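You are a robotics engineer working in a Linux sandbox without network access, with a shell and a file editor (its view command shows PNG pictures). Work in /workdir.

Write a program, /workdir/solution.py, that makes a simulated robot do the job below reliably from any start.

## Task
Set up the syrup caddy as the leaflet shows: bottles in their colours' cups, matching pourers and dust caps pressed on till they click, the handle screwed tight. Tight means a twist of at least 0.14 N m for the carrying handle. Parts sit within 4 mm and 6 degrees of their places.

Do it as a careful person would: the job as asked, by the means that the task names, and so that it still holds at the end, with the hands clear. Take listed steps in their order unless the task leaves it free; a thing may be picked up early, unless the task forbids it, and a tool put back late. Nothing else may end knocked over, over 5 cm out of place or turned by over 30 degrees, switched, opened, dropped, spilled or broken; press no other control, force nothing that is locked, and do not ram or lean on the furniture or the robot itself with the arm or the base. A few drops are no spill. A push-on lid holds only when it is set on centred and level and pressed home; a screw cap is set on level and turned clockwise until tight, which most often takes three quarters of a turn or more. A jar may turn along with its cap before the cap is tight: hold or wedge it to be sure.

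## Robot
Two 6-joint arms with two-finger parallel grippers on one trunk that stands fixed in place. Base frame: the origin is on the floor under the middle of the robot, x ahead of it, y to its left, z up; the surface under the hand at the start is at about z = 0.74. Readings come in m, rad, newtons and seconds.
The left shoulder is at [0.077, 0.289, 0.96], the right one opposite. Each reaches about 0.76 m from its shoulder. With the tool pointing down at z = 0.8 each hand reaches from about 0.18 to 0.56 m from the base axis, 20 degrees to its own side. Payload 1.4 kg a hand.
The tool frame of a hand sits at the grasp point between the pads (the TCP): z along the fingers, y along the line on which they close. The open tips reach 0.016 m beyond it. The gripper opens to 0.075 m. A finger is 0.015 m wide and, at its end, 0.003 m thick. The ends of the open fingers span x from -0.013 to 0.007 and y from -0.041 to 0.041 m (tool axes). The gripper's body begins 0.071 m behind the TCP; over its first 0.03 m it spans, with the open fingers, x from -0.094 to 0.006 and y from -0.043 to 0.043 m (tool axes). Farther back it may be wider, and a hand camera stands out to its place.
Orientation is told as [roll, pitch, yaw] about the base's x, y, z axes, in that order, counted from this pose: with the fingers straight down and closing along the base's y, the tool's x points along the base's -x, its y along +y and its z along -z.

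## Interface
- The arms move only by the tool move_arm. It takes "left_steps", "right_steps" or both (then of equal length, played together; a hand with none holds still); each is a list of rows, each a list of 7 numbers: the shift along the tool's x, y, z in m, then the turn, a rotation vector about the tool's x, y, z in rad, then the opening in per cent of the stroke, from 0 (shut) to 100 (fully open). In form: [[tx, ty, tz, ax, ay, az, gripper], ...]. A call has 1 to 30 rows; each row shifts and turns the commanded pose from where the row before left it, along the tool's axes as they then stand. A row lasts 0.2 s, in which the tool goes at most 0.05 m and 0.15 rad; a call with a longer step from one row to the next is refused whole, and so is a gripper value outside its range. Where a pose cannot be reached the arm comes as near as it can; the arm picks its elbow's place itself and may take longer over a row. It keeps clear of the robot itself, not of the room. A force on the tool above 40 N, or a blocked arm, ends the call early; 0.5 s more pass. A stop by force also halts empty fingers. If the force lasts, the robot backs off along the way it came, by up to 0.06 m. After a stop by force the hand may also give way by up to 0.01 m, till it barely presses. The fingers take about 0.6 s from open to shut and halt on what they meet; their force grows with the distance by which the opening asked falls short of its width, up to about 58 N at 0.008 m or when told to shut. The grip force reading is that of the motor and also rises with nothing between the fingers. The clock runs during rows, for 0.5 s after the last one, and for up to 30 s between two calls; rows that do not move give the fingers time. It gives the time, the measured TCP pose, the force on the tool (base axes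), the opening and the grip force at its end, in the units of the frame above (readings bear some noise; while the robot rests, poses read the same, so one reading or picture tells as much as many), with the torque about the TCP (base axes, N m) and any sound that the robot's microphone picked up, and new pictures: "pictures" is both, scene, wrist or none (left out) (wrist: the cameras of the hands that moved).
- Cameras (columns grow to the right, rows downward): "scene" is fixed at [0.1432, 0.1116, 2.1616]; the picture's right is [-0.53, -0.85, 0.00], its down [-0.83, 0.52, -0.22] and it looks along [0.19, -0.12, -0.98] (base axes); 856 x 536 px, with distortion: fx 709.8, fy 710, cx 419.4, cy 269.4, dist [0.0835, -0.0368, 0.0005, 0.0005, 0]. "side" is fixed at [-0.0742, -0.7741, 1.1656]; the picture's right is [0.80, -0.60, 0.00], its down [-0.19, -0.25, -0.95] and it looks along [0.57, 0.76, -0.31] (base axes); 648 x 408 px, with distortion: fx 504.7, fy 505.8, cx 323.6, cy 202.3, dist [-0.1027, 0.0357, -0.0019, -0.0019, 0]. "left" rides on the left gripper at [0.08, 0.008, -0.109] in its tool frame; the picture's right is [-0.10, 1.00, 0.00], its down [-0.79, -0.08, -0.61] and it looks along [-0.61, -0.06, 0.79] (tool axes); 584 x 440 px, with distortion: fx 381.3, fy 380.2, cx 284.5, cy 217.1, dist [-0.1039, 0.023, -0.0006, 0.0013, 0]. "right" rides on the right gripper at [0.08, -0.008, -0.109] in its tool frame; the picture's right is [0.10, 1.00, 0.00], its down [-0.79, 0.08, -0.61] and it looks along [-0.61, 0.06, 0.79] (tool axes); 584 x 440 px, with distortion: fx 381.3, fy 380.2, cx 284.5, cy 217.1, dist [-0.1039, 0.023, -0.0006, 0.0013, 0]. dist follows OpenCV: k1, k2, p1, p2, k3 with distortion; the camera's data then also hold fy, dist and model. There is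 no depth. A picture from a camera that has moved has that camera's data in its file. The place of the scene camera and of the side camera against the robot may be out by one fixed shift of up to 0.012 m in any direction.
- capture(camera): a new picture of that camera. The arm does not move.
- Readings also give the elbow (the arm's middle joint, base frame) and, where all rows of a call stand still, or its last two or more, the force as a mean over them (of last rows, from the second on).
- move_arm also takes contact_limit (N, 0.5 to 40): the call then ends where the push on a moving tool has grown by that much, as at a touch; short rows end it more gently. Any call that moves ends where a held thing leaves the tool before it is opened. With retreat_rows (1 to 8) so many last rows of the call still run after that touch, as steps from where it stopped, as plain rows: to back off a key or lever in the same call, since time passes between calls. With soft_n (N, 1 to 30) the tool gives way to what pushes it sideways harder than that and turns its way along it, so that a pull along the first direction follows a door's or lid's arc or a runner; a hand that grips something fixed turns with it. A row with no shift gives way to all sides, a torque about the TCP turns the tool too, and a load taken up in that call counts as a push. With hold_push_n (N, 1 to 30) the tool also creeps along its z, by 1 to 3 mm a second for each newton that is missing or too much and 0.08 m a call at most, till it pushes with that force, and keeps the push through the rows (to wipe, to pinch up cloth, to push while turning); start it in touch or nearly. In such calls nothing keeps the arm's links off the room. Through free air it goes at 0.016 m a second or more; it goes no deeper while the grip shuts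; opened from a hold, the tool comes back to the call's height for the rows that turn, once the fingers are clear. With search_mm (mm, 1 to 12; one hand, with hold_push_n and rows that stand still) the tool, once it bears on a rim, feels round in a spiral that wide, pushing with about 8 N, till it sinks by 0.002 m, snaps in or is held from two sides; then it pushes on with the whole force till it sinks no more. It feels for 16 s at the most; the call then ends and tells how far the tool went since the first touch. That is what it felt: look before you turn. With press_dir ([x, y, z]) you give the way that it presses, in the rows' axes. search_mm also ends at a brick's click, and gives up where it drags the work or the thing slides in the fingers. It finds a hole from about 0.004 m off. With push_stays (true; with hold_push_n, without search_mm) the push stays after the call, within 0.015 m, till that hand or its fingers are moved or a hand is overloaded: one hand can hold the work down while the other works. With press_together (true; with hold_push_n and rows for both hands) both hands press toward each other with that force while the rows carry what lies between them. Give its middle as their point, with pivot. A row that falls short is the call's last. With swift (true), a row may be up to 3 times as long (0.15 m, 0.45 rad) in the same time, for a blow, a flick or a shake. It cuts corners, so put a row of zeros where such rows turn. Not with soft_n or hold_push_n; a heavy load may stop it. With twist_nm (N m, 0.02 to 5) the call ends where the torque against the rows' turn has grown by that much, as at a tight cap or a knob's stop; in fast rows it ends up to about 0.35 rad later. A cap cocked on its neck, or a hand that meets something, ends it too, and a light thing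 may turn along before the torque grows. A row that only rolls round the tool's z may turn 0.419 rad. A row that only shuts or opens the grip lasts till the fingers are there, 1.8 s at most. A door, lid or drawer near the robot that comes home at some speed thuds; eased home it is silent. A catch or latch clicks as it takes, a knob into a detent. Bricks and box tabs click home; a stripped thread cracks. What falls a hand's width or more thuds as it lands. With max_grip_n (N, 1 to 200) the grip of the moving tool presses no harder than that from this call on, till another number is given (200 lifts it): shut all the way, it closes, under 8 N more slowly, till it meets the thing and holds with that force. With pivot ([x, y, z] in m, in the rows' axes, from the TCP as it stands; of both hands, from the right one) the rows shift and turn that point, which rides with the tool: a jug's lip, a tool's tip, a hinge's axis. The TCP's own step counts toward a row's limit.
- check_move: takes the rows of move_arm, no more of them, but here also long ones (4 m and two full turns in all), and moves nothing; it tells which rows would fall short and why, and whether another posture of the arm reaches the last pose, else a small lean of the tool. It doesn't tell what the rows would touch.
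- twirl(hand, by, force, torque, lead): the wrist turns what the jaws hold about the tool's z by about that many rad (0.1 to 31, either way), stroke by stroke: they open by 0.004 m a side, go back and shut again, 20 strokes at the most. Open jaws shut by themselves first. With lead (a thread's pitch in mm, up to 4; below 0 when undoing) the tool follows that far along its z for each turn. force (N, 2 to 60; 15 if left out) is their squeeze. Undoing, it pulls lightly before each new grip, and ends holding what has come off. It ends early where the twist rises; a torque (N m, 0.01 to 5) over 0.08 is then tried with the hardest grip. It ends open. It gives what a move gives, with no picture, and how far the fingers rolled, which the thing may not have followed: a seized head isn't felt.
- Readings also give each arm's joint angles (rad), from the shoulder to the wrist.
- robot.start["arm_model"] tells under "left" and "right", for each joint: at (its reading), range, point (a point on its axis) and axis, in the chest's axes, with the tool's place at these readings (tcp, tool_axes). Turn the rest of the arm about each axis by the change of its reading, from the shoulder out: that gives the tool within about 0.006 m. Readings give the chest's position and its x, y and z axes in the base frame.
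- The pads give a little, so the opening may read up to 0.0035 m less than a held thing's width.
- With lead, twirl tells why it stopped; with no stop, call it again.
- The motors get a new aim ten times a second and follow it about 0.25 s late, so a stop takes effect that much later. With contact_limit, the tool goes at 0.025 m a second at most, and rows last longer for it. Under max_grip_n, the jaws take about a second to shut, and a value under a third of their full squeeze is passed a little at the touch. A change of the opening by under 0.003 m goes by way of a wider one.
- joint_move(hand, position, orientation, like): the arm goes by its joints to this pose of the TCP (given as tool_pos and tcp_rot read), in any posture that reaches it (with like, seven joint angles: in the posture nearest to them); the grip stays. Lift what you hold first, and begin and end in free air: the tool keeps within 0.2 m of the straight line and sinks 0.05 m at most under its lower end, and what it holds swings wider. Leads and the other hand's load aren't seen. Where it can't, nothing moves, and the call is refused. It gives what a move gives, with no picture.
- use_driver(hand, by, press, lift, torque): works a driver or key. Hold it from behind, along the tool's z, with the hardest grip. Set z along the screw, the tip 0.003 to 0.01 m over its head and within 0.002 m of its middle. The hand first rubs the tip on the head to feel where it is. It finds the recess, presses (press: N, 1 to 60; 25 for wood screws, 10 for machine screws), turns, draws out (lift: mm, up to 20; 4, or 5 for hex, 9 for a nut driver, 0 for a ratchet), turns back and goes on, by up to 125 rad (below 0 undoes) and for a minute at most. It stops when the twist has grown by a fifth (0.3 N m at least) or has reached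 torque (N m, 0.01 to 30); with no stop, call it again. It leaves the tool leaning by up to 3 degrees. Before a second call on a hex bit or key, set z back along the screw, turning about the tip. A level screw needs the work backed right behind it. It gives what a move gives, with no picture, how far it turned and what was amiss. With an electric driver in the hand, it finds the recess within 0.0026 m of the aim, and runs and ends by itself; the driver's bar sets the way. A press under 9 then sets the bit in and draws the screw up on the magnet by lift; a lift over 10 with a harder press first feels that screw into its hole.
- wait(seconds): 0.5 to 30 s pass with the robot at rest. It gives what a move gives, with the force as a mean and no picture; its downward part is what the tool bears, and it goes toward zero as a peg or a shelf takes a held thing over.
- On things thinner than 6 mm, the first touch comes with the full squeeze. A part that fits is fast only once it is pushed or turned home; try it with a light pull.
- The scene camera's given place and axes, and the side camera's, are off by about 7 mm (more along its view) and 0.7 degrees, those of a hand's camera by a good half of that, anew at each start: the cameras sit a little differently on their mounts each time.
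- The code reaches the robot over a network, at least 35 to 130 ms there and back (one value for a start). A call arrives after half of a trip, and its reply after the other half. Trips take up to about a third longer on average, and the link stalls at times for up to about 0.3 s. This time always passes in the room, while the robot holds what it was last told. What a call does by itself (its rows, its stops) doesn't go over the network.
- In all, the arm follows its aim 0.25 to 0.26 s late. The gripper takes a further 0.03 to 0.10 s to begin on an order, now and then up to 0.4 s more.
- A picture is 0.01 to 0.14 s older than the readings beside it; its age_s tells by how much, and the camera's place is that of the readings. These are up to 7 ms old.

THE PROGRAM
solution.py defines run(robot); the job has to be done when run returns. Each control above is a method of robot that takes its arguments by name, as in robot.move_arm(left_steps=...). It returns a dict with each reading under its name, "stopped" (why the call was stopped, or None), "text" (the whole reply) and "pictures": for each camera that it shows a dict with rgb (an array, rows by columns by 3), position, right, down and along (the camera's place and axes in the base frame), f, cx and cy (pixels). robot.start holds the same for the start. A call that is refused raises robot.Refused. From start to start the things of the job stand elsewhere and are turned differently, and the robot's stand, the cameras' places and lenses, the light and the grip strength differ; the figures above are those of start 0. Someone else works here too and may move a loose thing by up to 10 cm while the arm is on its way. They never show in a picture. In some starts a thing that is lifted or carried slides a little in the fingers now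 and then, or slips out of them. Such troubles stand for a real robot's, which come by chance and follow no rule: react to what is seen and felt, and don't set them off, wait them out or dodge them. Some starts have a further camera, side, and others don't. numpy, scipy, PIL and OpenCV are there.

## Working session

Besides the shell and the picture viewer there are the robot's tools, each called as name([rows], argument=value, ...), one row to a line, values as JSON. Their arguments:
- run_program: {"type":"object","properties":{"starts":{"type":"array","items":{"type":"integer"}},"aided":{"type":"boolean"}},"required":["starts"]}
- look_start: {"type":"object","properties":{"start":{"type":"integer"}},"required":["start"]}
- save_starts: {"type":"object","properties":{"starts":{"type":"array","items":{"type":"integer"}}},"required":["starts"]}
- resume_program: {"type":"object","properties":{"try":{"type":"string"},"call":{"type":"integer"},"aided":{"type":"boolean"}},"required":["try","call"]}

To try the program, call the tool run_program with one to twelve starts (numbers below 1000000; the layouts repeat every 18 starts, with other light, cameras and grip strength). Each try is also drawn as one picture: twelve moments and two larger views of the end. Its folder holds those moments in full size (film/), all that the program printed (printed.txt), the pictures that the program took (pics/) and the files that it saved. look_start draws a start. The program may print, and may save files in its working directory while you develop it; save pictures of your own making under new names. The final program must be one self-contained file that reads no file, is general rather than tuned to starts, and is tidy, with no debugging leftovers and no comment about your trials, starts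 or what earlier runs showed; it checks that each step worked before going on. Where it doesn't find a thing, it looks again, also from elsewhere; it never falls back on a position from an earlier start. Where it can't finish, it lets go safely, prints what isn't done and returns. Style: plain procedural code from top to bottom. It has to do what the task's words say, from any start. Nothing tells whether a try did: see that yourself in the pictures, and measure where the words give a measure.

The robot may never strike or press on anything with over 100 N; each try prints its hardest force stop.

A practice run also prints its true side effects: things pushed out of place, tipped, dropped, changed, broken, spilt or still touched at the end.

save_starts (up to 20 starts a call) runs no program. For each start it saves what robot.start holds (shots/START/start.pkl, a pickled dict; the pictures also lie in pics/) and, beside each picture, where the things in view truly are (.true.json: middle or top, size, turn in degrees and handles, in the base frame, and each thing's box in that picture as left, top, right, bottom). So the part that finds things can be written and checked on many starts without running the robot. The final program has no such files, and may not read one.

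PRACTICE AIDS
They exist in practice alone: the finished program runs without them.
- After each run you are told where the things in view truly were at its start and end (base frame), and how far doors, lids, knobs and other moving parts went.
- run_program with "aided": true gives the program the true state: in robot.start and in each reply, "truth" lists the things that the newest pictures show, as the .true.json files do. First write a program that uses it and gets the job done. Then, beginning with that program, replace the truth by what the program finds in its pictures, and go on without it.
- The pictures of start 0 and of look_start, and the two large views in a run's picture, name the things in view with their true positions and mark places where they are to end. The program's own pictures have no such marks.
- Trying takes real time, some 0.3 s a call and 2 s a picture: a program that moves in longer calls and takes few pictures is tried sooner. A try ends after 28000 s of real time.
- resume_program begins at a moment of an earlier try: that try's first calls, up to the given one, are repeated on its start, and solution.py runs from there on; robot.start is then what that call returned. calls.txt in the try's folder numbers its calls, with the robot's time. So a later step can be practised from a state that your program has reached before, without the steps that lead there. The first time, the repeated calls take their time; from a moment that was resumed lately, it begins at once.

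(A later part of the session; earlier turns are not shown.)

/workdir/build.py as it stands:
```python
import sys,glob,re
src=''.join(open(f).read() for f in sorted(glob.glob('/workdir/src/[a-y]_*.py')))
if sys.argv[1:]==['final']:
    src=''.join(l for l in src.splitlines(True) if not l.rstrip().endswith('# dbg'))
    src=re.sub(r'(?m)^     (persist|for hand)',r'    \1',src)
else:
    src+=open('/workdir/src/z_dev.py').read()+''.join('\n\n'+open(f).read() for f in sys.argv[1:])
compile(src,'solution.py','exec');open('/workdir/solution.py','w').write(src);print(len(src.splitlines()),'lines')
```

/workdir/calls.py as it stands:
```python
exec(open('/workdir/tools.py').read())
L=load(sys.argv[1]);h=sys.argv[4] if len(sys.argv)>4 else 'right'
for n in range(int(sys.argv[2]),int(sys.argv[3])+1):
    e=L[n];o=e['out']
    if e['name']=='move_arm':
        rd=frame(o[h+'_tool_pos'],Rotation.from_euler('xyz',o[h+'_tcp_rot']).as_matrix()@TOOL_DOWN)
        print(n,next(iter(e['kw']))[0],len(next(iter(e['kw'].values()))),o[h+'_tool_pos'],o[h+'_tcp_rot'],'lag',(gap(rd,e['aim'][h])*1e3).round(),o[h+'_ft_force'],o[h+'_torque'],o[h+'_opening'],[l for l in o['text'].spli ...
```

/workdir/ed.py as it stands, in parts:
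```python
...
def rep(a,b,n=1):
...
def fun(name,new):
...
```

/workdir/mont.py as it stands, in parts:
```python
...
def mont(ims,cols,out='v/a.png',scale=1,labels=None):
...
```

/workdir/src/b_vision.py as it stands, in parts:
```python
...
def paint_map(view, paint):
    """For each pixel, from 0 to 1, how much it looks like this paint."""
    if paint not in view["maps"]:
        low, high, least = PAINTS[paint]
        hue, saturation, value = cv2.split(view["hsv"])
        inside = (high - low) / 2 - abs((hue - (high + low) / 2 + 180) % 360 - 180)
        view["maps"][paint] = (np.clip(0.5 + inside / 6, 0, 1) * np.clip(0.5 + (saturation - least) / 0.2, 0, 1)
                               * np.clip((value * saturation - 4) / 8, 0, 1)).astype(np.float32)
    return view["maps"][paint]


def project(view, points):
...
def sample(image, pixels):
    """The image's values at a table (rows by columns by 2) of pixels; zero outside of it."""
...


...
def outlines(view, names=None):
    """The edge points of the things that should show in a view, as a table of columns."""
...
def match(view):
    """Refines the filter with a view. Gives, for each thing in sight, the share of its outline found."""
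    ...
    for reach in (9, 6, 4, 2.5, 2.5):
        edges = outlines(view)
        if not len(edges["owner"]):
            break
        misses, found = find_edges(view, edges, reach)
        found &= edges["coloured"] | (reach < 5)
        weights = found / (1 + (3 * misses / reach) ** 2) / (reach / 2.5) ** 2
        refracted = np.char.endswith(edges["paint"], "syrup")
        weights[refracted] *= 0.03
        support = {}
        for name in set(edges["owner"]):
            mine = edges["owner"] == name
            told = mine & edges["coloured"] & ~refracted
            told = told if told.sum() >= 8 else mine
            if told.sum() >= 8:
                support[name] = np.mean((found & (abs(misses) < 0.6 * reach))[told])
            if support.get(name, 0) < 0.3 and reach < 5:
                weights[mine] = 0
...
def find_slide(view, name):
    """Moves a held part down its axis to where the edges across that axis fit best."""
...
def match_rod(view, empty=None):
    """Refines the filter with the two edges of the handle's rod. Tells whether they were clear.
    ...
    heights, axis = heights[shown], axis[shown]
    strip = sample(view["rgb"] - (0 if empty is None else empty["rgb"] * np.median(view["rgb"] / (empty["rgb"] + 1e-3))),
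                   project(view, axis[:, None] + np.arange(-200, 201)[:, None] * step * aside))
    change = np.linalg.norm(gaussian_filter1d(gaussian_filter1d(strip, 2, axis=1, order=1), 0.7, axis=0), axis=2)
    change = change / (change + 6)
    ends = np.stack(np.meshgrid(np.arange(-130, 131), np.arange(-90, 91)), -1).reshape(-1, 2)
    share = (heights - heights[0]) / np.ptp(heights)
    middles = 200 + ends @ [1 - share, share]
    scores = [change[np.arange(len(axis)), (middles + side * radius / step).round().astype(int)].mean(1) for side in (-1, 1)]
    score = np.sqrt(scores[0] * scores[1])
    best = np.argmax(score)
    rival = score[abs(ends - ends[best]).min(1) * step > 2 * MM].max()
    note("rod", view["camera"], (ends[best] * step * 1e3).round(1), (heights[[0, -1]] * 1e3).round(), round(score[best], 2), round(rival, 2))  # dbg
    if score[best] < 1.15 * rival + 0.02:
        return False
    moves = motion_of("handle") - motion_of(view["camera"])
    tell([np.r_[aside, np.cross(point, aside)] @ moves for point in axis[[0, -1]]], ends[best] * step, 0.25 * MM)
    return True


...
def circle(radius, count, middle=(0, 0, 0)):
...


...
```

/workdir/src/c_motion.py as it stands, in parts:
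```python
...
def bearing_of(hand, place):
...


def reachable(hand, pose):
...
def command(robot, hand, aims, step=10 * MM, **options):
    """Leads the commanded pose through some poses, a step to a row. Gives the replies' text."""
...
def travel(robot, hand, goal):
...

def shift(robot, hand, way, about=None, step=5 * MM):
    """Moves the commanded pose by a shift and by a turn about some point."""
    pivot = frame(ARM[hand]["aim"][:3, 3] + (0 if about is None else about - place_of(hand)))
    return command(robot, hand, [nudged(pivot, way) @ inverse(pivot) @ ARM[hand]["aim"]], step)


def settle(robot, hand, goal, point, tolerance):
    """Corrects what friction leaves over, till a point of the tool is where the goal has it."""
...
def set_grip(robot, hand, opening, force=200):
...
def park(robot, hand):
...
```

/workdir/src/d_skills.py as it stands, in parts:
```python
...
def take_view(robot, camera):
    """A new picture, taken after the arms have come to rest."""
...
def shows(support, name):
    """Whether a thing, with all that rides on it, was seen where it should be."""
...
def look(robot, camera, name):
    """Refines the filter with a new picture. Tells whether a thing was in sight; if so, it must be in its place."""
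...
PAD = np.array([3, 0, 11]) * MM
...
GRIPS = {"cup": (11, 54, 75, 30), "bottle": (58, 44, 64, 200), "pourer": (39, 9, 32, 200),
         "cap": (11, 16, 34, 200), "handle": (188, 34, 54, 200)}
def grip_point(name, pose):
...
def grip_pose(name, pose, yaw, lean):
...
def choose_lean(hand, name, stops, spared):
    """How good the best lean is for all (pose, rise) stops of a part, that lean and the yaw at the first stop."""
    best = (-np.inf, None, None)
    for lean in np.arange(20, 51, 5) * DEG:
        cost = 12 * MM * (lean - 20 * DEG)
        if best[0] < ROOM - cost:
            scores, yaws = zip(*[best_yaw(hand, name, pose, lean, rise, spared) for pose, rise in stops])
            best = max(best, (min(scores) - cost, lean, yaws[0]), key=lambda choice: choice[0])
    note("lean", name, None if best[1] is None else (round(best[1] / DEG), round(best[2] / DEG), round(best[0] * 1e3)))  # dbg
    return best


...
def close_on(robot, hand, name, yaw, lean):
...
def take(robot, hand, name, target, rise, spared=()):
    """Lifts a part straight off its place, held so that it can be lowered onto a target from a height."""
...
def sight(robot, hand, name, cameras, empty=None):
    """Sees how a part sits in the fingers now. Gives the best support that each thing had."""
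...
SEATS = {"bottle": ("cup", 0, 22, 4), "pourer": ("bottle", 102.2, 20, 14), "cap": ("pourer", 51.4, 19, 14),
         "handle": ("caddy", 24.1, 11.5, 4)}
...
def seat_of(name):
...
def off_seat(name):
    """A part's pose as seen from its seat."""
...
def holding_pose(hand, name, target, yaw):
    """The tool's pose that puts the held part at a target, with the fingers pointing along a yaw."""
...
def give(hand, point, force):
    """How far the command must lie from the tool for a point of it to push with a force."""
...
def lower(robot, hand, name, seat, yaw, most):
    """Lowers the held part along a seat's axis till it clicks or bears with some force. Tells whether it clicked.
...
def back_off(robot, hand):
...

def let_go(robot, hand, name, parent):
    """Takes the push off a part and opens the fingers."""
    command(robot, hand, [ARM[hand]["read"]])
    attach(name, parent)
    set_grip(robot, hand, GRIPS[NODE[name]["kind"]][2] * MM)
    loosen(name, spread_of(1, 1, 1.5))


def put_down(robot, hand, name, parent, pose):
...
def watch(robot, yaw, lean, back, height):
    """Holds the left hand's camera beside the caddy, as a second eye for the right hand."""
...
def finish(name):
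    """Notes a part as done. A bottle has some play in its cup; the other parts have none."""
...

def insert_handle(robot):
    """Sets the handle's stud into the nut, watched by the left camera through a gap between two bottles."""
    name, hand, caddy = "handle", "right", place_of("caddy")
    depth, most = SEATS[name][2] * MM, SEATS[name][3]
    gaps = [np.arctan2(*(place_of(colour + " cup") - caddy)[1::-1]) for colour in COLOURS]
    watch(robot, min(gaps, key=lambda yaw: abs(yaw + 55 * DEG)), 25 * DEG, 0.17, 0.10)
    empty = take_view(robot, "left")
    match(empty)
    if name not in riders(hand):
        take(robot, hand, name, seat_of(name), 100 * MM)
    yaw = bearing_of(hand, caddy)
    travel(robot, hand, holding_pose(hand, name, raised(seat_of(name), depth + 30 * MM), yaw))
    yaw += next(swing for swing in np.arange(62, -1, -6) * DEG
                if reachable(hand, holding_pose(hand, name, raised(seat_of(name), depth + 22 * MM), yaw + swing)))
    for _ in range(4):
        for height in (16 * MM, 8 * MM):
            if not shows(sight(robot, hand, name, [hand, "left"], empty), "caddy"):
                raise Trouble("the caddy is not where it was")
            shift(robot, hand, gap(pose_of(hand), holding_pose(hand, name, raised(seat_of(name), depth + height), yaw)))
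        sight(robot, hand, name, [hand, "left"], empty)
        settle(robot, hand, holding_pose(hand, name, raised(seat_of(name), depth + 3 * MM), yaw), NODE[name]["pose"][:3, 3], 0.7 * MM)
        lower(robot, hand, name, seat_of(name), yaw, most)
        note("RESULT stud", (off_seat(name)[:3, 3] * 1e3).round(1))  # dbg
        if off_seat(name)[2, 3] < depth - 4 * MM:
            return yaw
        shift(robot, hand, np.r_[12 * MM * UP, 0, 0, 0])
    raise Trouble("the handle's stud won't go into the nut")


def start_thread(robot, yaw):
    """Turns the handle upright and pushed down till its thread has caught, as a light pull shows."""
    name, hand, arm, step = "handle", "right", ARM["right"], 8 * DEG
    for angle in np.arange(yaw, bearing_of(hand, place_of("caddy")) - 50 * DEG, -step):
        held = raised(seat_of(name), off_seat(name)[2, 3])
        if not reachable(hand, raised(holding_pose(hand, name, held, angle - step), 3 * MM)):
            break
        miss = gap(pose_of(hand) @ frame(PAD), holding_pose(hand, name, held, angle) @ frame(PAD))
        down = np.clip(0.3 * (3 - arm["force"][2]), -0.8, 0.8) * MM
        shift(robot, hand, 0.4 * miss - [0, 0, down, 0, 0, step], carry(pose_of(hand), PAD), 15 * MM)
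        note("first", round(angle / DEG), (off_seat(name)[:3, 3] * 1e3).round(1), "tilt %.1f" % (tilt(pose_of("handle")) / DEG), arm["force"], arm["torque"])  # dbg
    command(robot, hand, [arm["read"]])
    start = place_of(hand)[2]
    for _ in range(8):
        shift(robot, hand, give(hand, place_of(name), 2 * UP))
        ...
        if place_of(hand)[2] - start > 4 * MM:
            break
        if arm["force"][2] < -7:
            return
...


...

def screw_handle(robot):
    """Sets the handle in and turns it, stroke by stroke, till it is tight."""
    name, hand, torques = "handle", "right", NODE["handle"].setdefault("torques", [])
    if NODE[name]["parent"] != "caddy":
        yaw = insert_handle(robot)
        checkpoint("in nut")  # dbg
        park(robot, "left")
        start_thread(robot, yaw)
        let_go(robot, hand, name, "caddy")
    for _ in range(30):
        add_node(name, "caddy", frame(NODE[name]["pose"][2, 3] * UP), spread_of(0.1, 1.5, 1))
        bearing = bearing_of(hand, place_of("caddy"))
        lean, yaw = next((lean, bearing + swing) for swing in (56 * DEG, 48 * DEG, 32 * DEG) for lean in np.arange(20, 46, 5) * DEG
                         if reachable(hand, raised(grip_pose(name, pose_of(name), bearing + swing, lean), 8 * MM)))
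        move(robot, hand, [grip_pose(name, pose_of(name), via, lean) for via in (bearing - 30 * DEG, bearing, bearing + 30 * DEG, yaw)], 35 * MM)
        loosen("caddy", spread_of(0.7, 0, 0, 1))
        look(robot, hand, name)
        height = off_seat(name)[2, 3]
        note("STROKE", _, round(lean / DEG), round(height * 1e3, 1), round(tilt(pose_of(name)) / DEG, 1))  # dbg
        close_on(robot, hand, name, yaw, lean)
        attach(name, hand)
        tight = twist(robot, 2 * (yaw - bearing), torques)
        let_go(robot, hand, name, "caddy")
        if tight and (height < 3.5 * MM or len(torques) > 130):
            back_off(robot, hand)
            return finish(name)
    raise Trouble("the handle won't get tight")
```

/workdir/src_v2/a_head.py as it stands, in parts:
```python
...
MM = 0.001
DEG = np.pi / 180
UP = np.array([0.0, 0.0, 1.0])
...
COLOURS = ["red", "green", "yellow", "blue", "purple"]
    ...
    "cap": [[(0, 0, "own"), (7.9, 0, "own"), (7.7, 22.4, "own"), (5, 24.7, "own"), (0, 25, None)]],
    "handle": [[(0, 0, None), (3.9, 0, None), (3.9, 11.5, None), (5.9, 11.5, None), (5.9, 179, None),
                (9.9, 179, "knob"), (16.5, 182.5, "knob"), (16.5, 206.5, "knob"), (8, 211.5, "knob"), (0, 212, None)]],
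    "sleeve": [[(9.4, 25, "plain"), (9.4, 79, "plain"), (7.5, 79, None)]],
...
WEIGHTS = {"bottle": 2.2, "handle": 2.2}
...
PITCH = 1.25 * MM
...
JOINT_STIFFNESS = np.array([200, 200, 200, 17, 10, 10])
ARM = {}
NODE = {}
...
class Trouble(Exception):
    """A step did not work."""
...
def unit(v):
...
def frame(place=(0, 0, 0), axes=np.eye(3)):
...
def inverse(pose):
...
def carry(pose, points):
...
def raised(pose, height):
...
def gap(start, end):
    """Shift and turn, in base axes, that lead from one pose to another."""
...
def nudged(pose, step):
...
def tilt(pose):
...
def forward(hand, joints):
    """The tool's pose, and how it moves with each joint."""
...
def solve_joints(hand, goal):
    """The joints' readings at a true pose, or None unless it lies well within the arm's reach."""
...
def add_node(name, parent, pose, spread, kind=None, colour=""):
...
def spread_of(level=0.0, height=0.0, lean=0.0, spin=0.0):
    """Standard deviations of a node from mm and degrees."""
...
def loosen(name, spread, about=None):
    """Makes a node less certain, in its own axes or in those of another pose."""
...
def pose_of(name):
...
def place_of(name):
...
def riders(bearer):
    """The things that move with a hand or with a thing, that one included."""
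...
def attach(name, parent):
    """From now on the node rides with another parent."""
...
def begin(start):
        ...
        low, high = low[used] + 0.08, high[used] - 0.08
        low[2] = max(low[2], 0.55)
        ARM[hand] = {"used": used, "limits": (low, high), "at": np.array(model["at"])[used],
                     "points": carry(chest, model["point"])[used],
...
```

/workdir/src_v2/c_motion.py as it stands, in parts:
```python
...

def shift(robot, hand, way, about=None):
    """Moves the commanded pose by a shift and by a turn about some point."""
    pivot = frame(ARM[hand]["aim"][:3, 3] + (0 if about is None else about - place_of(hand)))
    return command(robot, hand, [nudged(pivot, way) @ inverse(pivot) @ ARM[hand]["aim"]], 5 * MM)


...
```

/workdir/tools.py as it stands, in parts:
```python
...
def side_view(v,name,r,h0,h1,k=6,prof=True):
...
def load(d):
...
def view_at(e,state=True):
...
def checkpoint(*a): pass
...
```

View /workdir/v/a.png

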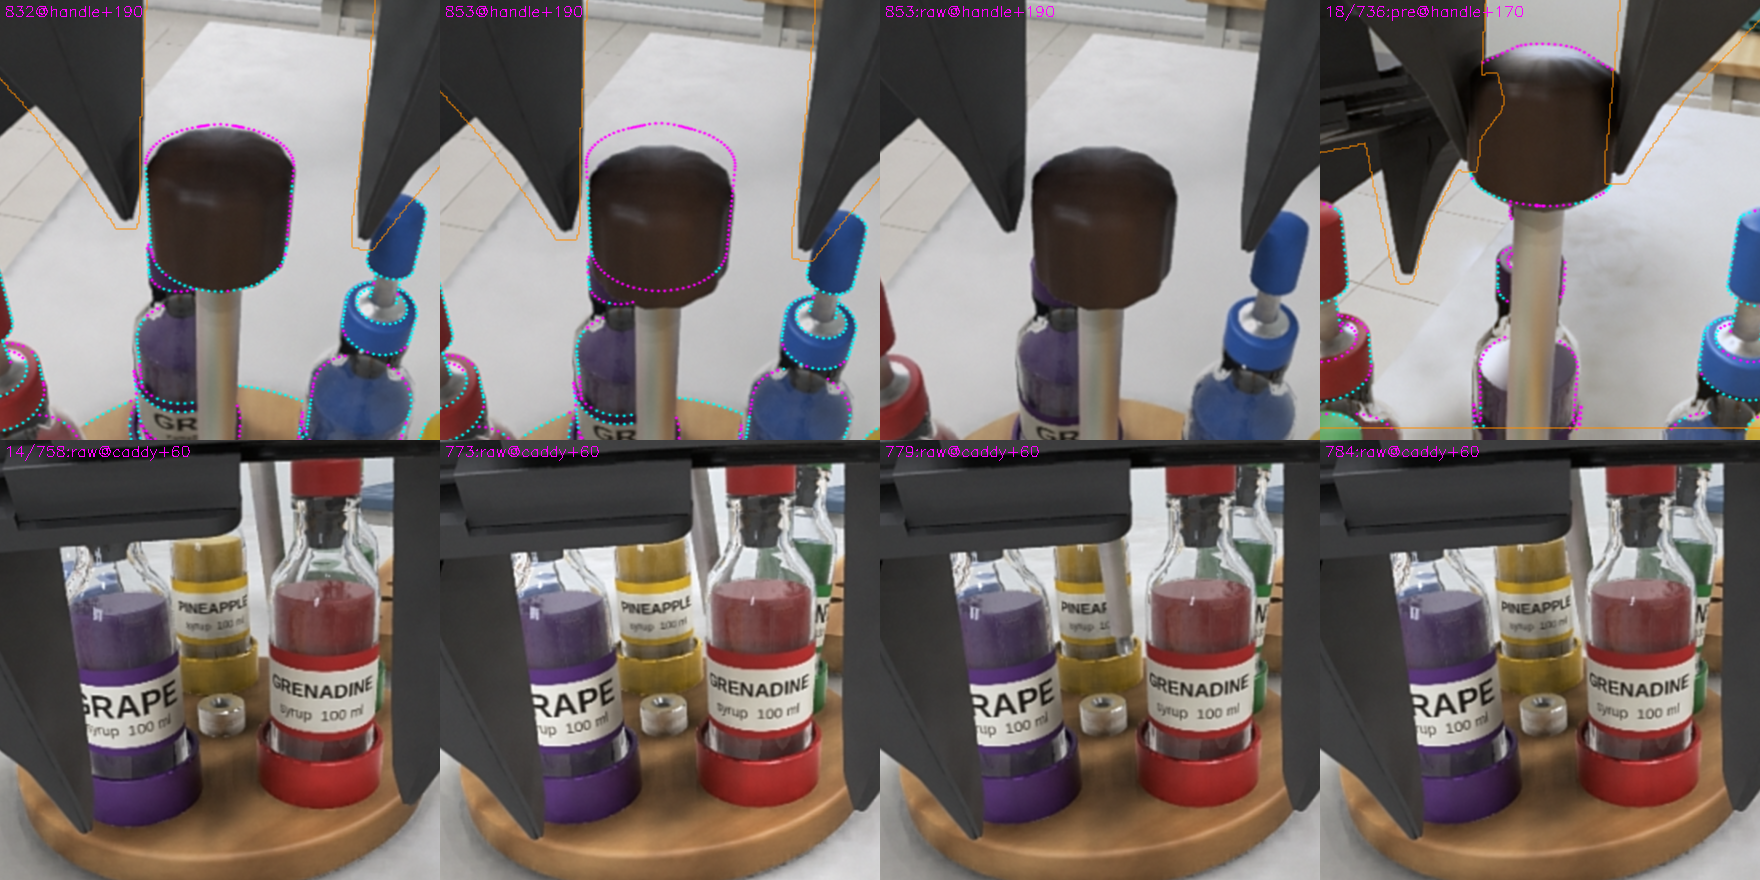

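```bash
cd /workdir && python3 calls.py 014_start13 222 233 left | cut -c1-170; grep -A1 -B1 "^22[89] way" runs/014_start13/notes.txt | cut -c1-170; awk '$1>=229&&$1<=236 && $2=="bottle"' runs/014_start13/notes.txt;  python3 calls.py 014_start19 533 541| cut -c1-170; grep "^537 way" runs/014_start19/notes.txt; python3 - <<'E'
exec(open('/workdir/tools.py').read())
for r,a,b,nm in (('014_start13',215,240,'bottle'),('014_start19',530,548,'purple dust')):
  L=load(r);last={}
  for n in range(a,b):
    for t in L[n]['out'].get('truth') or []:
        v=(t['centre'],t['tilt'])
        if nm in t['name'] and t['name'] in last and np.abs(np.subtract(last[t['name']][0],v[0])).max()>.002: print(n,t['name'],v,t['yaw'])
        last[t['name']]=v
E
```

```text
222 l 2 [0.494, 0.3155, 0.8124] [-0.049, -0.398, 0.11] lag [-1. -1. -1.  5.  1. 10.] [-0.4, 0.5, 0.9] [-0.03, -0.01, -0.01] 0.0644 []
223 l 2 [0.4923, 0.315, 0.8111] [-0.051, -0.392, 0.113] lag [-0. -0.  0.  8. -2. 11.] [0.2, -0.8, -0.2] [0.04, 0.02, -0.03] 0.0644 []
224 l 2 [0.4932, 0.3153, 0.8121] [-0.045, -0.394, 0.117] lag [-1. -1. -1.  3. -1.  5.] [0.4, 0.4, 2.7] [0.06, 0.05, 0.01] 0.043 []
225 l 5 [0.4904, 0.316, 0.8221] [-0.045, -0.383, 0.119] lag [  2.  -1.   4.   4. -12.   3.] [-0.9, 0.1, -3.7] [0.0, -0.04, 0.01] 0.043 []
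226 l 6 [0.493, 0.3152, 0.8435] [-0.042, -0.394, 0.115] lag [  2.  -1.   3.   1. -12.   4.] [2.5, 1.0, -2.9] [-0.03, 0.05, 0.02] 0.043 []
229 l 21 [0.4634, 0.2751, 0.8951] [-0.047, -0.405, -0.012] lag [-114. -266.  -19.   -6.   -3. -697.] [-1.3, -1.2, -1.0] [-0.03, 0.01, -0.05] 0.0 []
232 l 2 [0.4634, 0.2754, 0.8949] [-0.047, -0.405, -0.012] lag [ 0. -0.  0.  0.  0.  0.] [0.2, -0.4, 0.7] [-0.03, 0.03, 0.0] 0.0246 []
233 l 9 [0.2615, 0.4211, 1.034] [-0.016, -0.4, 0.059] lag [ 0. -1. -0. -2. -4. -5.] [0.1, 0.1, -0.5] [0.0, 0.02, -0.01] 0.0246 []
228    in hand [ 3.1 -0.  10.9] -20.0
228 way left 0 [[0.481, 0.321, 0.889], [0.293, 0.073, 0.889], [0.343, 0.024, 0.889], [0.343, 0.024, 0.869]]
229    !! stopped in row 7 (left hand): the held thing left the tool; the commanded pose is now the measured one ['stopped in row 7 (left hand): the held thing left the t
235 bottle red 1.1 [0.476 0.34 ]
533 r 2 [0.4371, -0.2464, 0.7992] [0.022, -0.667, 0.01] lag [-1.  1. -1. -1. -1.  1.] [-0.7, -0.2, -0.9] [-0.03, -0.01, -0.01] 0.0146 []
534 r 5 [0.4377, -0.2466, 0.8125] [0.024, -0.67, 0.009] lag [-1.  2.  1. -3.  2.  1.] [0.3, 1.2, -0.6] [-0.02, 0.01, -0.01] 0.0146 []
535 r 5 [0.4371, -0.246, 0.8287] [0.019, -0.662, 0.013] lag [-2.  1.  2. -0. -3. -0.] [0.9, -1.1, -1.2] [-0.02, 0.01, 0.01] 0.0146 []
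538 r 30 [0.3813, -0.1404, 0.9816] [-0.011, -0.674, 0.677] lag [  23.  221.   -3.  -43.  -27. 1208.] [0.4, 0.8, 0.4] [-0.01, 0.02, 0.02] 0.0 ['heard: thud']
541 r 2 [0.3812, -0.1409, 0.9813] [-0.008, -0.672, 0.675] lag [ 0.  1.  0. -1. -3.  0.] [-0.6, -0.7, -0.1] [0.01, -0.01, 0.0] 0.025 []
537 way right 0 [[0.424, -0.252, 0.973], [0.354, -0.261, 0.973], [0.398, 0.07, 0.973], [0.398, 0.07, 0.973]]
225 red syrup bottle ([0.491, 0.316, 0.81], 1) -52.0
226 red syrup bottle ([0.493, 0.317, 0.831], 0) -52.0
229 red syrup bottle ([0.49, 0.334, 0.801], 0) -40.0
534 purple dust cap ([0.441, -0.248, 0.795], 0) -97.0
535 purple dust cap ([0.441, -0.248, 0.811], 0) -97.0
538 purple dust cap ([0.379, -0.195, 0.752], 0) -104.0
```

```bash
cd /workdir && cat > e1.py <<'E'
from ed import *
rep("        low[2] = max(low[2], 0.55)\n","        low[2], high[3] = max(low[2], 0.55), high[3] - 0.07\n")
rep('''(16.5, 206.5, "knob"), (8, 211.5, "knob"), (0, 212, None)]]''','''(16.5, 205.5, None), (8, 211, None), (0, 212, None)]]''')
rep('''        view["maps"][paint] = (np.clip(0.5 + inside / 6, 0, 1)''','''        if paint == "knob":
            inside = np.minimum(inside, 30 * (0.6 - value / np.percentile(value, 80)))
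        view["maps"][paint] = (np.clip(0.5 + inside / 6, 0, 1)''')
fun("move",'''
def aim_for(hand, pose):
    """The pose to command for a true one, allowing for the joints' offsets and for the hand's load."""
    joints, weight = solve_joints(hand, pose), sum(WEIGHTS.get(NODE[name]["kind"], 0) for name in riders(hand))
    if joints is None:
        raise Trouble(f"out of the {hand} arm's reach")
    return forward(hand, joints + weight * forward(hand, joints)[1][2] / JOINT_STIFFNESS)[0]


def move(robot, hand, poses, step=10 * MM):
    return command(robot, hand, [aim_for(hand, pose) for pose in poses], step)
''')
rep('''def shift(robot, hand, way, about=None, step=5 * MM):''','''def shift(robot, hand, way, about=None):''')
rep('''@ ARM[hand]["aim"]], step)''','''@ ARM[hand]["aim"]], 5 * MM)''')
fun("let_go",'''
def let_go(robot, hand, name, parent):
    """Takes the push off a part and opens the fingers."""
    shift(robot, hand, give(hand, place_of(name), 0.8 * ARM[hand]["force"] * UP))
    attach(name, parent)
    set_grip(robot, hand, GRIPS[NODE[name]["kind"]][2] * MM)
    loosen(name, spread_of(1, 1, 1.5))
''')
rep('''    for lean in np.arange(20, 51, 5) * DEG:
        cost''','''    for lean in np.arange(30 if name == "handle" else 20, 51, 5) * DEG:
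        cost''')
fun("start_thread","")
fun("insert_handle",'''
SWING = 48 * DEG


def insert_handle(robot):
    """Sets the handle's stud into the nut, watched by the left camera through a gap between two bottles."""
    name, hand, caddy = "handle", "right", place_of("caddy")
    depth, most = SEATS[name][2] * MM, SEATS[name][3]
    gaps = [np.arctan2(*(place_of(colour + " cup") - caddy)[1::-1]) for colour in COLOURS]
    watch(robot, min(gaps, key=lambda yaw: abs(yaw + 55 * DEG)), 25 * DEG, 0.17, 0.10)
    empty = take_view(robot, "left")
    match(empty)
    if name not in riders(hand):
        take(robot, hand, name, seat_of(name), 100 * MM)
    above, bearing = raised(seat_of(name), depth + 30 * MM), bearing_of(hand, caddy)
    travel(robot, hand, holding_pose(hand, name, above, bearing))
    sight(robot, hand, name, [hand, "left"], empty)
    yaws = [bearing] + [yaw for yaw in bearing + np.linspace(0, SWING, 7)
                        if reachable(hand, holding_pose(hand, name, raised(above, 10 * MM), yaw))]
    move(robot, hand, [holding_pose(hand, name, raised(above, -12 * MM), yaw) for yaw in yaws])
    for _ in range(4):
        if not shows(sight(robot, hand, name, [hand, "left"], empty), "caddy"):
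            raise Trouble("the caddy is not where it was")
        shift(robot, hand, gap(pose_of(hand), holding_pose(hand, name, raised(seat_of(name), depth + 8 * MM), yaws[-1])))
        sight(robot, hand, name, [hand, "left"], empty)
        settle(robot, hand, holding_pose(hand, name, raised(seat_of(name), depth + 3 * MM), yaws[-1]), NODE[name]["pose"][:3, 3], 0.7 * MM)
        lower(robot, hand, name, seat_of(name), yaws[-1], most)
        note("RESULT stud", (off_seat(name)[:3, 3] * 1e3).round(1))  # dbg
        if 0 < off_seat(name)[2, 3] < depth - 3 * MM:
            return
        move(robot, hand, [raised(pose_of(hand), depth + 14 * MM - off_seat(name)[2, 3])], 5 * MM)
    raise Trouble("the handle's stud won't go into the nut")
''')
fun("twist",'''
def twist(robot, torques):
    """Turns the held handle clockwise for one stroke, upright and pushed down lightly. Tells whether it is tight.

    Tight is a torque well above those read so far, which are kept in a list.
    """
    name, hand, arm = "handle", "right", ARM["right"]
    yaw = np.arctan2(-pose_of(hand)[0, 1], pose_of(hand)[1, 1])
    goals = [holding_pose(hand, name, raised(seat_of(name), off_seat(name)[2, 3] - PITCH * angle / (2 * np.pi)), yaw - angle)
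             for angle in np.arange(0, yaw - bearing_of(hand, place_of(name)) + SWING + 4 * DEG, 8 * DEG)]
    bias = gap(aim_for(hand, goals[0]), arm["aim"])
    for goal in goals[1:]:
        if not reachable(hand, raised(goal, 5 * MM)):
            break
        bias += give(hand, carry(goal, PAD), (arm["force"] - 2.5 * UP) * [0.15, 0.15, 0.3])
        command(robot, hand, [nudged(aim_for(hand, goal), bias)], 30 * MM)
        note("turn", len(torques) * 8, (carry(inverse(seat_of("handle")), grip_point("handle", pose_of("handle"))) * 1e3 - [0, 0, 188]).round(1), "tilt %.1f" % (tilt(pose_of("handle")) / DEG), arm["force"], arm["torque"], "lag %.0f" % (gap(arm["read"], arm["aim"])[5] * 1e3), arm["opening"])  # dbg
        torques.append(arm["torque"][2])
        if torques[-1] > np.median(torques + [0]) + 0.35:
            return True
    return False


def holds_a_pull(robot, hand, name):
    """Whether the held part stays where it is under a light pull."""
    start = place_of(hand)[2]
    for _ in range(10):
        shift(robot, hand, give(hand, place_of(name), 2.5 * UP))
        note("pull", round((place_of(hand)[2] - start) * 1e3, 1), ARM[hand]["force"])  # dbg
        if place_of(hand)[2] - start > 4 * MM or ARM[hand]["force"][2] < -7:
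            break
    return place_of(hand)[2] - start < 4 * MM
''')
fun("screw_handle",'''
def screw_handle(robot):
    """Sets the handle in and turns it, stroke by stroke, till two strokes in a row find it tight."""
    name, hand, torques, tight = "handle", "right", NODE["handle"].setdefault("torques", []), 0
    if NODE[name]["parent"] != "caddy":
        insert_handle(robot)
        checkpoint("in nut")  # dbg
        park(robot, "left")
        twist(robot, torques)
        if not holds_a_pull(robot, hand, name):
            raise Trouble("the handle's thread has not caught")
        let_go(robot, hand, name, "caddy")
    for _ in range(30):
        add_node(name, "caddy", frame((SEATS[name][1] + 3) * MM * UP), spread_of(0.1, 2.5, 0.5))
        bearing = bearing_of(hand, place_of("caddy"))
        lean = next((lean for lean in np.arange(30, 45, 5) * DEG
                     if reachable(hand, raised(grip_pose(name, pose_of(name), bearing + SWING, lean), 30 * MM))), 45 * DEG)
        poses = [grip_pose(name, pose_of(name), bearing + swing, lean) for swing in np.linspace(-SWING / 2, SWING, 4)]
        if np.linalg.norm(place_of(hand) - poses[0][:3, 3]) > 25 * MM:
            travel(robot, hand, raised(poses[0] @ frame(-50 * MM * UP), 10 * MM))
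        move(robot, hand, poses, 35 * MM)
        loosen("caddy", spread_of(1.5, 0, 0, 1.5))
        look(robot, hand, "caddy")
        note("STROKE", _, round(lean / DEG), round(off_seat(name)[2, 3] * 1e3, 1), round(tilt(pose_of(name)) / DEG, 1))  # dbg
        close_on(robot, hand, name, bearing + SWING, lean)
        attach(name, hand)
        try:
            tight = tight + 1 if twist(robot, torques) else 0
        finally:
            let_go(robot, hand, name, "caddy")
        if tight == 2:
            finish(name)
            return back_off(robot, hand)
    raise Trouble("the handle won't get tight")
''')
E
python3 e1.py; cat > t15.py <<'E'
exec(open('/workdir/tools.py').read())
import re
out=[]
def note(*a):
    if a[0]=='rod': out.append(f"{a[2][0]:.0f}:{a[4]:.2f}/{a[5]:.2f}".replace('0.','.'))
    elif 'slide' in a[0]: out.append(f"s{a[1]}:{a[2][:9]}")
for d in sorted(glob.glob('runs/014_*')):
    L=load(d);T=open(d+'/notes.txt').read().split('\n');out.clear();empty=None;on=False;hs=[]
    for i,l in enumerate(T):
        if 'CHECKPOINT screw' in l or (on and 'TROUBLE' in l): on=True;empty=None
        if on and 'look left' in l and len(out)<9:
            v=view_at(L[int(l.split()[0])])
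            if empty is None: empty=v
            else: match(v);match_rod(v,empty)
        elif on and 'look right' in l and len(hs)<12:
            v=view_at(L[int(l.split()[0])])
            if 'slide' in T[i-1] and len(hs)<5: find_slide(v,'handle')
            hs.append(int(9.9*match(v).get('handle',0)))
    print(d[9:],*out,''.join(map(str,hs)))
E
python3 t15.py
```

```text
start12 s0.0:036100000 s0.0:027200000 13:.57/.41 s0.0:046100000 1:.53/.41 1:.52/.38 989967899898
start13 s0.0:026400000 s0.0:137200000 12:.60/.44 s0.0:145100000 -0:.50/.41 0:.66/.45 1:.53/.38 -3:.54/.47 -2:.49/.43 988889889998
start14 s0.0:155100000 s0.0:136200000 s0.0:146200000 20:.50/.43 11:.50/.44 18:.39/.38 12:.39/.31 7:.59/.36 988878888887
start15 s0.0:147100000 s0.0:028200000 5:.49/.38 s0.0:137100000 -1:.44/.37 0:.46/.31 999999857358
start16 s0.0:156100000 s0.0:028200000 11:.41/.35 s0.0:027200000 12:.53/.45 14:.52/.41 8:.41/.37 9:.43/.31 999989999987
start17 s0.0:035200000 s0.0:036200000 20:.50/.38 s-1.5:153000000 1:.57/.42 0:.58/.34 956675999999
start18 s0.0:025300000 s0.0:025300000 22:.53/.34 s0.0:144100000 1:.42/.28 0:.42/.31 987745529899
start19 
start29 s0.0:036200000 s0.0:037200000 11:.59/.33 s0.0:145200000 1:.53/.33 2:.55/.32 988957879797
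start3 s0.0:137200000 s0.0:038200000 5:.47/.32 s0.0:137200000 1:.49/.36 3:.45/.33 2:.43/.33 0:.48/.35 999999999999
start5 s0.0:156100000 s0.0:137200000 13:.62/.41 s0.0:146100000 1:.51/.34 1:.47/.34 999967986995
start7 s-1.5:155100000 s0.0:037200000 s0.0:036300000 -2:.41/.39 11:.52/.37 4:.42/.38 6:.38/.25 997779887696
```

```bash
cd /workdir && cat > t16.py <<'E'
exec(open('/workdir/tools.py').read())
def note(*a): pass
lam=lambda: round(np.arctan2(-NODE['handle']["pose"][0, 2], -NODE['handle']["pose"][2, 2]) / DEG, 1)
ims=[]
for d in sorted(glob.glob('runs/014_*')):
    L=load(d);T=open(d+'/notes.txt').read().split('\n')
    r=[int(l.split()[0]) for l in T if 'rod right' in l]
    if not r: continue
    v=view_at(L[r[0]]);a=lam();p0=carry(inverse(pose_of('right')),grip_point('handle',pose_of('handle')));match(v);match_rod(v);b=lam();p1=carry(inverse(pose_of('right')),grip_point('handle',pose_of('handle')))
    print(d[9:],a,b,((p1-p0)*1e3).round(1),[l.split()[-1] for l in T if 'in hand' in l and int(l.split()[0])>=r[0]][:4])
    i=[k for k,l in enumerate(T) if 'CHECKPOINT screw' in l][0];ns=[int(l.split()[0]) for l in T[i:] if 'look left' in l]
    empty=view_at(L[ns[0]])
    for n in ns[1:3]:
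        view=view_at(L[n]);match(view)
        pose, eye = pose_of("handle"), place_of(view["camera"]);heights=np.arange(90,-10,-.5)*MM
        axis, aside = carry(pose, np.outer(heights, UP)), unit(np.cross(pose[:3, 3] - eye, pose[:3, 2]))
        px=project(view, axis[:, None] + np.arange(-80, 81)[:, None] * .5*MM * aside)
        A,B=sample(view['rgb'],px),sample(empty['rgb'],px)*np.median(view["rgb"] / (empty["rgb"] + 1e-3))
        ims.append(np.clip(np.vstack([A,abs(A-B)*3]),0,255).astype(np.uint8)[...,::-1].copy())
mont(ims,11)
E
python3 t16.py
```

```text
start12 29.6 27.2 [-0.8  0.1  0.4] ['-27.2', '-30.1', '-29.8', '-29.9']
start13 30.0 27.7 [-0.2  0.7  0.1] ['-27.7', '-30.6', '-30.5', '-30.6']
start14 30.1 26.5 [-1.4  0.2  0.5] ['-25.4', '-23.8', '-24.2', '-23.0']
start15 24.9 24.2 [-0.4  0.2 -0.1] ['-23.8', '-25.6', '-25.4', '-25.2']
start16 30.2 28.2 [-0.9  0.1  0.1] ['-28.0', '-27.2', '-26.6', '-26.0']
start17 35.3 31.8 [-0.8  0.4  0.2] ['-30.7', '-34.5', '-35.8', '-36.0']
start18 35.1 31.0 [-0.8 -0.   0.7] ['-30.5', '-35.2', '-35.3', '-35.2']
start29 29.7 27.6 [-0.6  0.   0.2] ['-27.5', '-30.5', '-30.5', '-30.5']
start3 25.4 24.5 [-0.4  0.1 -0. ] ['-24.8', '-25.8', '-26.4', '-26.8']
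start5 29.6 27.1 [-0.9  0.3  0.2] ['-27.6', '-30.4', '-30.4', '-30.1']
start7 30.0 28.4 [-1.1  0.   0.1] ['-28.1', '-27.8', '-26.5', '-29.9']
```

View /workdir/v/a.png

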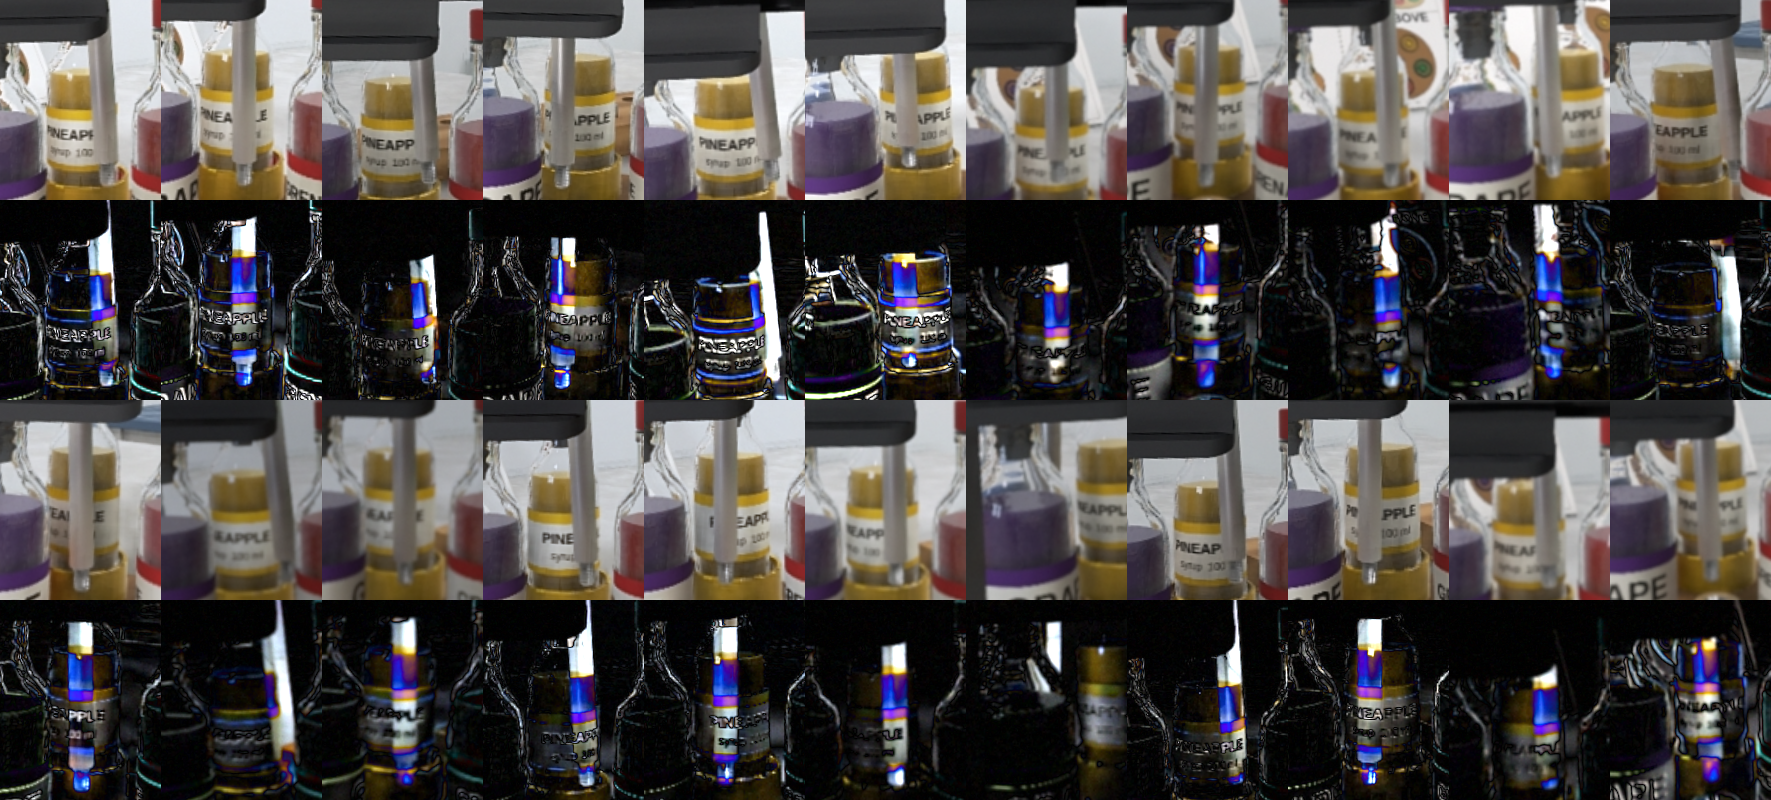

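```bash
cd /workdir && cat > e1.py <<'E'
from ed import *
rep('''        weights[refracted] *= 0.03
''','''        weights[refracted | (edges["paint"] == "knob")] *= 0.03
''')
rep('''    scores = [change[np.arange(len(axis)), (middles + side * radius / step).round().astype(int)].mean(1) for side in (-1, 1)]
    score = np.sqrt(scores[0] * scores[1])
''','''
    def along(image, side):
        return image[np.arange(len(axis)), (middles + side * radius / step).round().astype(int)].mean(1)

    score = np.sqrt(along(change, -1) * along(change, 1))
    if empty is not None:
        new = cv2.erode(np.linalg.norm(strip, axis=2), np.ones((1, 9)))
        score *= 2 * along(cv2.blur(new / (new + 30), (50, 1)), 0)
''')
rep('''    rival = score[abs(ends - ends[best]).min(1) * step > 2 * MM].max()''','''    rival = score[abs((ends - ends[best]).mean(1)) * step > 2.5 * MM].max()''')
E
python3 e1.py; python3 t15.py | sed 's/ s[-0-9.]*:[0-9]*//g'; python3 t16.py
```

```text
start12 13:.73/.49 1:.67/.38 1:.66/.38 548956799898
start13 12:.78/.41 -0:.58/.39 0:.84/.47 1:.68/.40 -3:.67/.37 -2:.58/.41 416767879977
start14 20:.57/.45 11:.53/.44 23:.41/.38 12:.46/.42 7:.77/.44 655878888800
start15 5:.64/.34 -1:.55/.33 0:.57/.30 559999866225
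start16 11:.50/.35 13:.64/.42 14:.63/.35 8:.49/.39 9:.46/.32 468988999977
start17 20:.69/.44 1:.63/.30 0:.73/.39 744675997469
start18 22:.75/.29 1:.56/.31 0:.54/.27 555645333244
start19 
start29 11:.73/.33 1:.67/.37 2:.71/.32 448867798786
start3 5:.59/.27 1:.58/.35 3:.52/.31 2:.49/.30 0:.58/.34 979999989989
start5 13:.74/.37 1:.62/.34 1:.55/.31 457967752332
start7 10:.51/.38 11:.54/.32 4:.52/.33 6:.44/.28 807868577687
start12 29.6 29.5 [-0.2 -0.1  0. ] ['-27.2', '-30.1', '-29.8', '-29.9']
start13 30.0 29.9 [ 0.3  0.6 -0.2] ['-27.7', '-30.6', '-30.5', '-30.6']
start14 30.1 30.1 [-0.2  0.1 -0.1] ['-25.4', '-23.8', '-24.2', '-23.0']
start15 24.9 25.0 [-0.2  0.1 -0.1] ['-23.8', '-25.6', '-25.4', '-25.2']
start16 30.2 30.3 [-0.4  0.  -0.1] ['-28.0', '-27.2', '-26.6', '-26.0']
start17 35.3 35.2 [-0.1  0.2 -0.1] ['-30.7', '-34.5', '-35.8', '-36.0']
start18 35.1 34.9 [-0.1  0.1 -0. ] ['-30.5', '-35.2', '-35.3', '-35.2']
start29 29.7 29.6 [-0.2 -0.2  0.1] ['-27.5', '-30.5', '-30.5', '-30.5']
start3 25.4 25.5 [-0.1  0.1 -0.1] ['-24.8', '-25.8', '-26.4', '-26.8']
start5 29.6 29.6 [-0.2  0.1 -0.1] ['-27.6', '-30.4', '-30.4', '-30.1']
start7 30.0 30.1 [-0.3  0.1 -0.1] ['-28.1', '-27.8', '-26.5', '-29.9']
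```

```bash
cd /workdir && cat > t17.py <<'E'
exec(open('/workdir/tools.py').read())
def note(*a): pass
ims=[]
for s in (12,17,29,5):
    d=f'runs/014_start{s}';L=load(d);T=open(d+'/notes.txt').read().split('\n')
    r=[int(l.split()[0]) for l in T if 'STROKE' in l]
    for n in r[-2:]:
        v=view_at(L[n]);add_node('handle','caddy',frame(.0245*UP),spread_of());match(v)
        im=side_view(v,'handle',24,160,225,k=8);ims.append((255*(im/255)**.6).astype(np.uint8))
        e=outlines(v,['handle']);T_=pose_of('handle');eye=place_of(v['camera']);sd=unit(np.cross(T_[:3,3]-eye,UP));nn=np.cross(sd,UP)
        for p in e['point']:
            q=eye+(p-eye)*((T_[:3,3]-eye)@nn)/((p-eye)@nn)-T_[:3,3];cv2.circle(ims[-1],(int((24+q@sd/MM)*8),int((225-q[2]/MM)*8)),1,(255,255,0),-1)
mont(ims,4)
E
python3 t17.py
```

```text
(no output)
```

View /workdir/v/a.png

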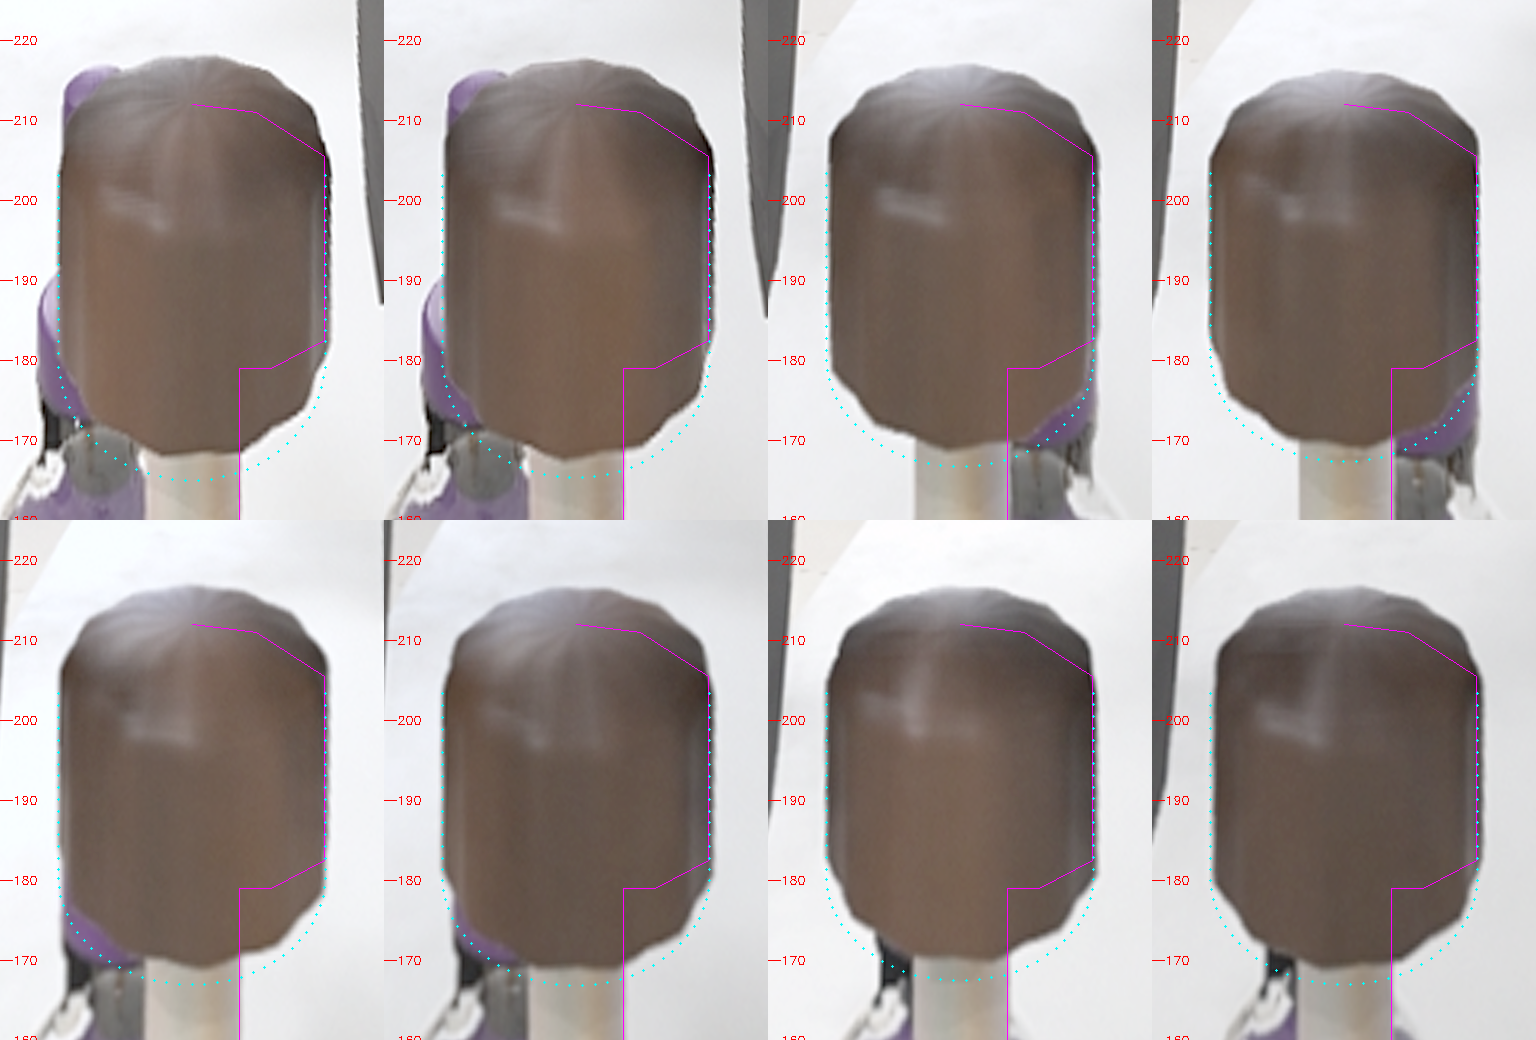

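```bash
cd /workdir && python3 - <<'E'
from ed import *
rep('''(5.9, 179, None),
                (9.9, 179, "knob"), (16.5, 182.5, "knob"), (16.5, 205.5, None), (8, 211, None), (0, 212, None)]]''','''(5.9, 181, None),
                (9.9, 181, "knob"), (16.5, 184.2, "knob"), (16.5, 205.5, None), (8, 211, None), (0, 212, None)]]''')
rep("< depth - 3 * MM:","< depth - 3.5 * MM:")
E
python3 build.py
```

```text
1659 lines
```

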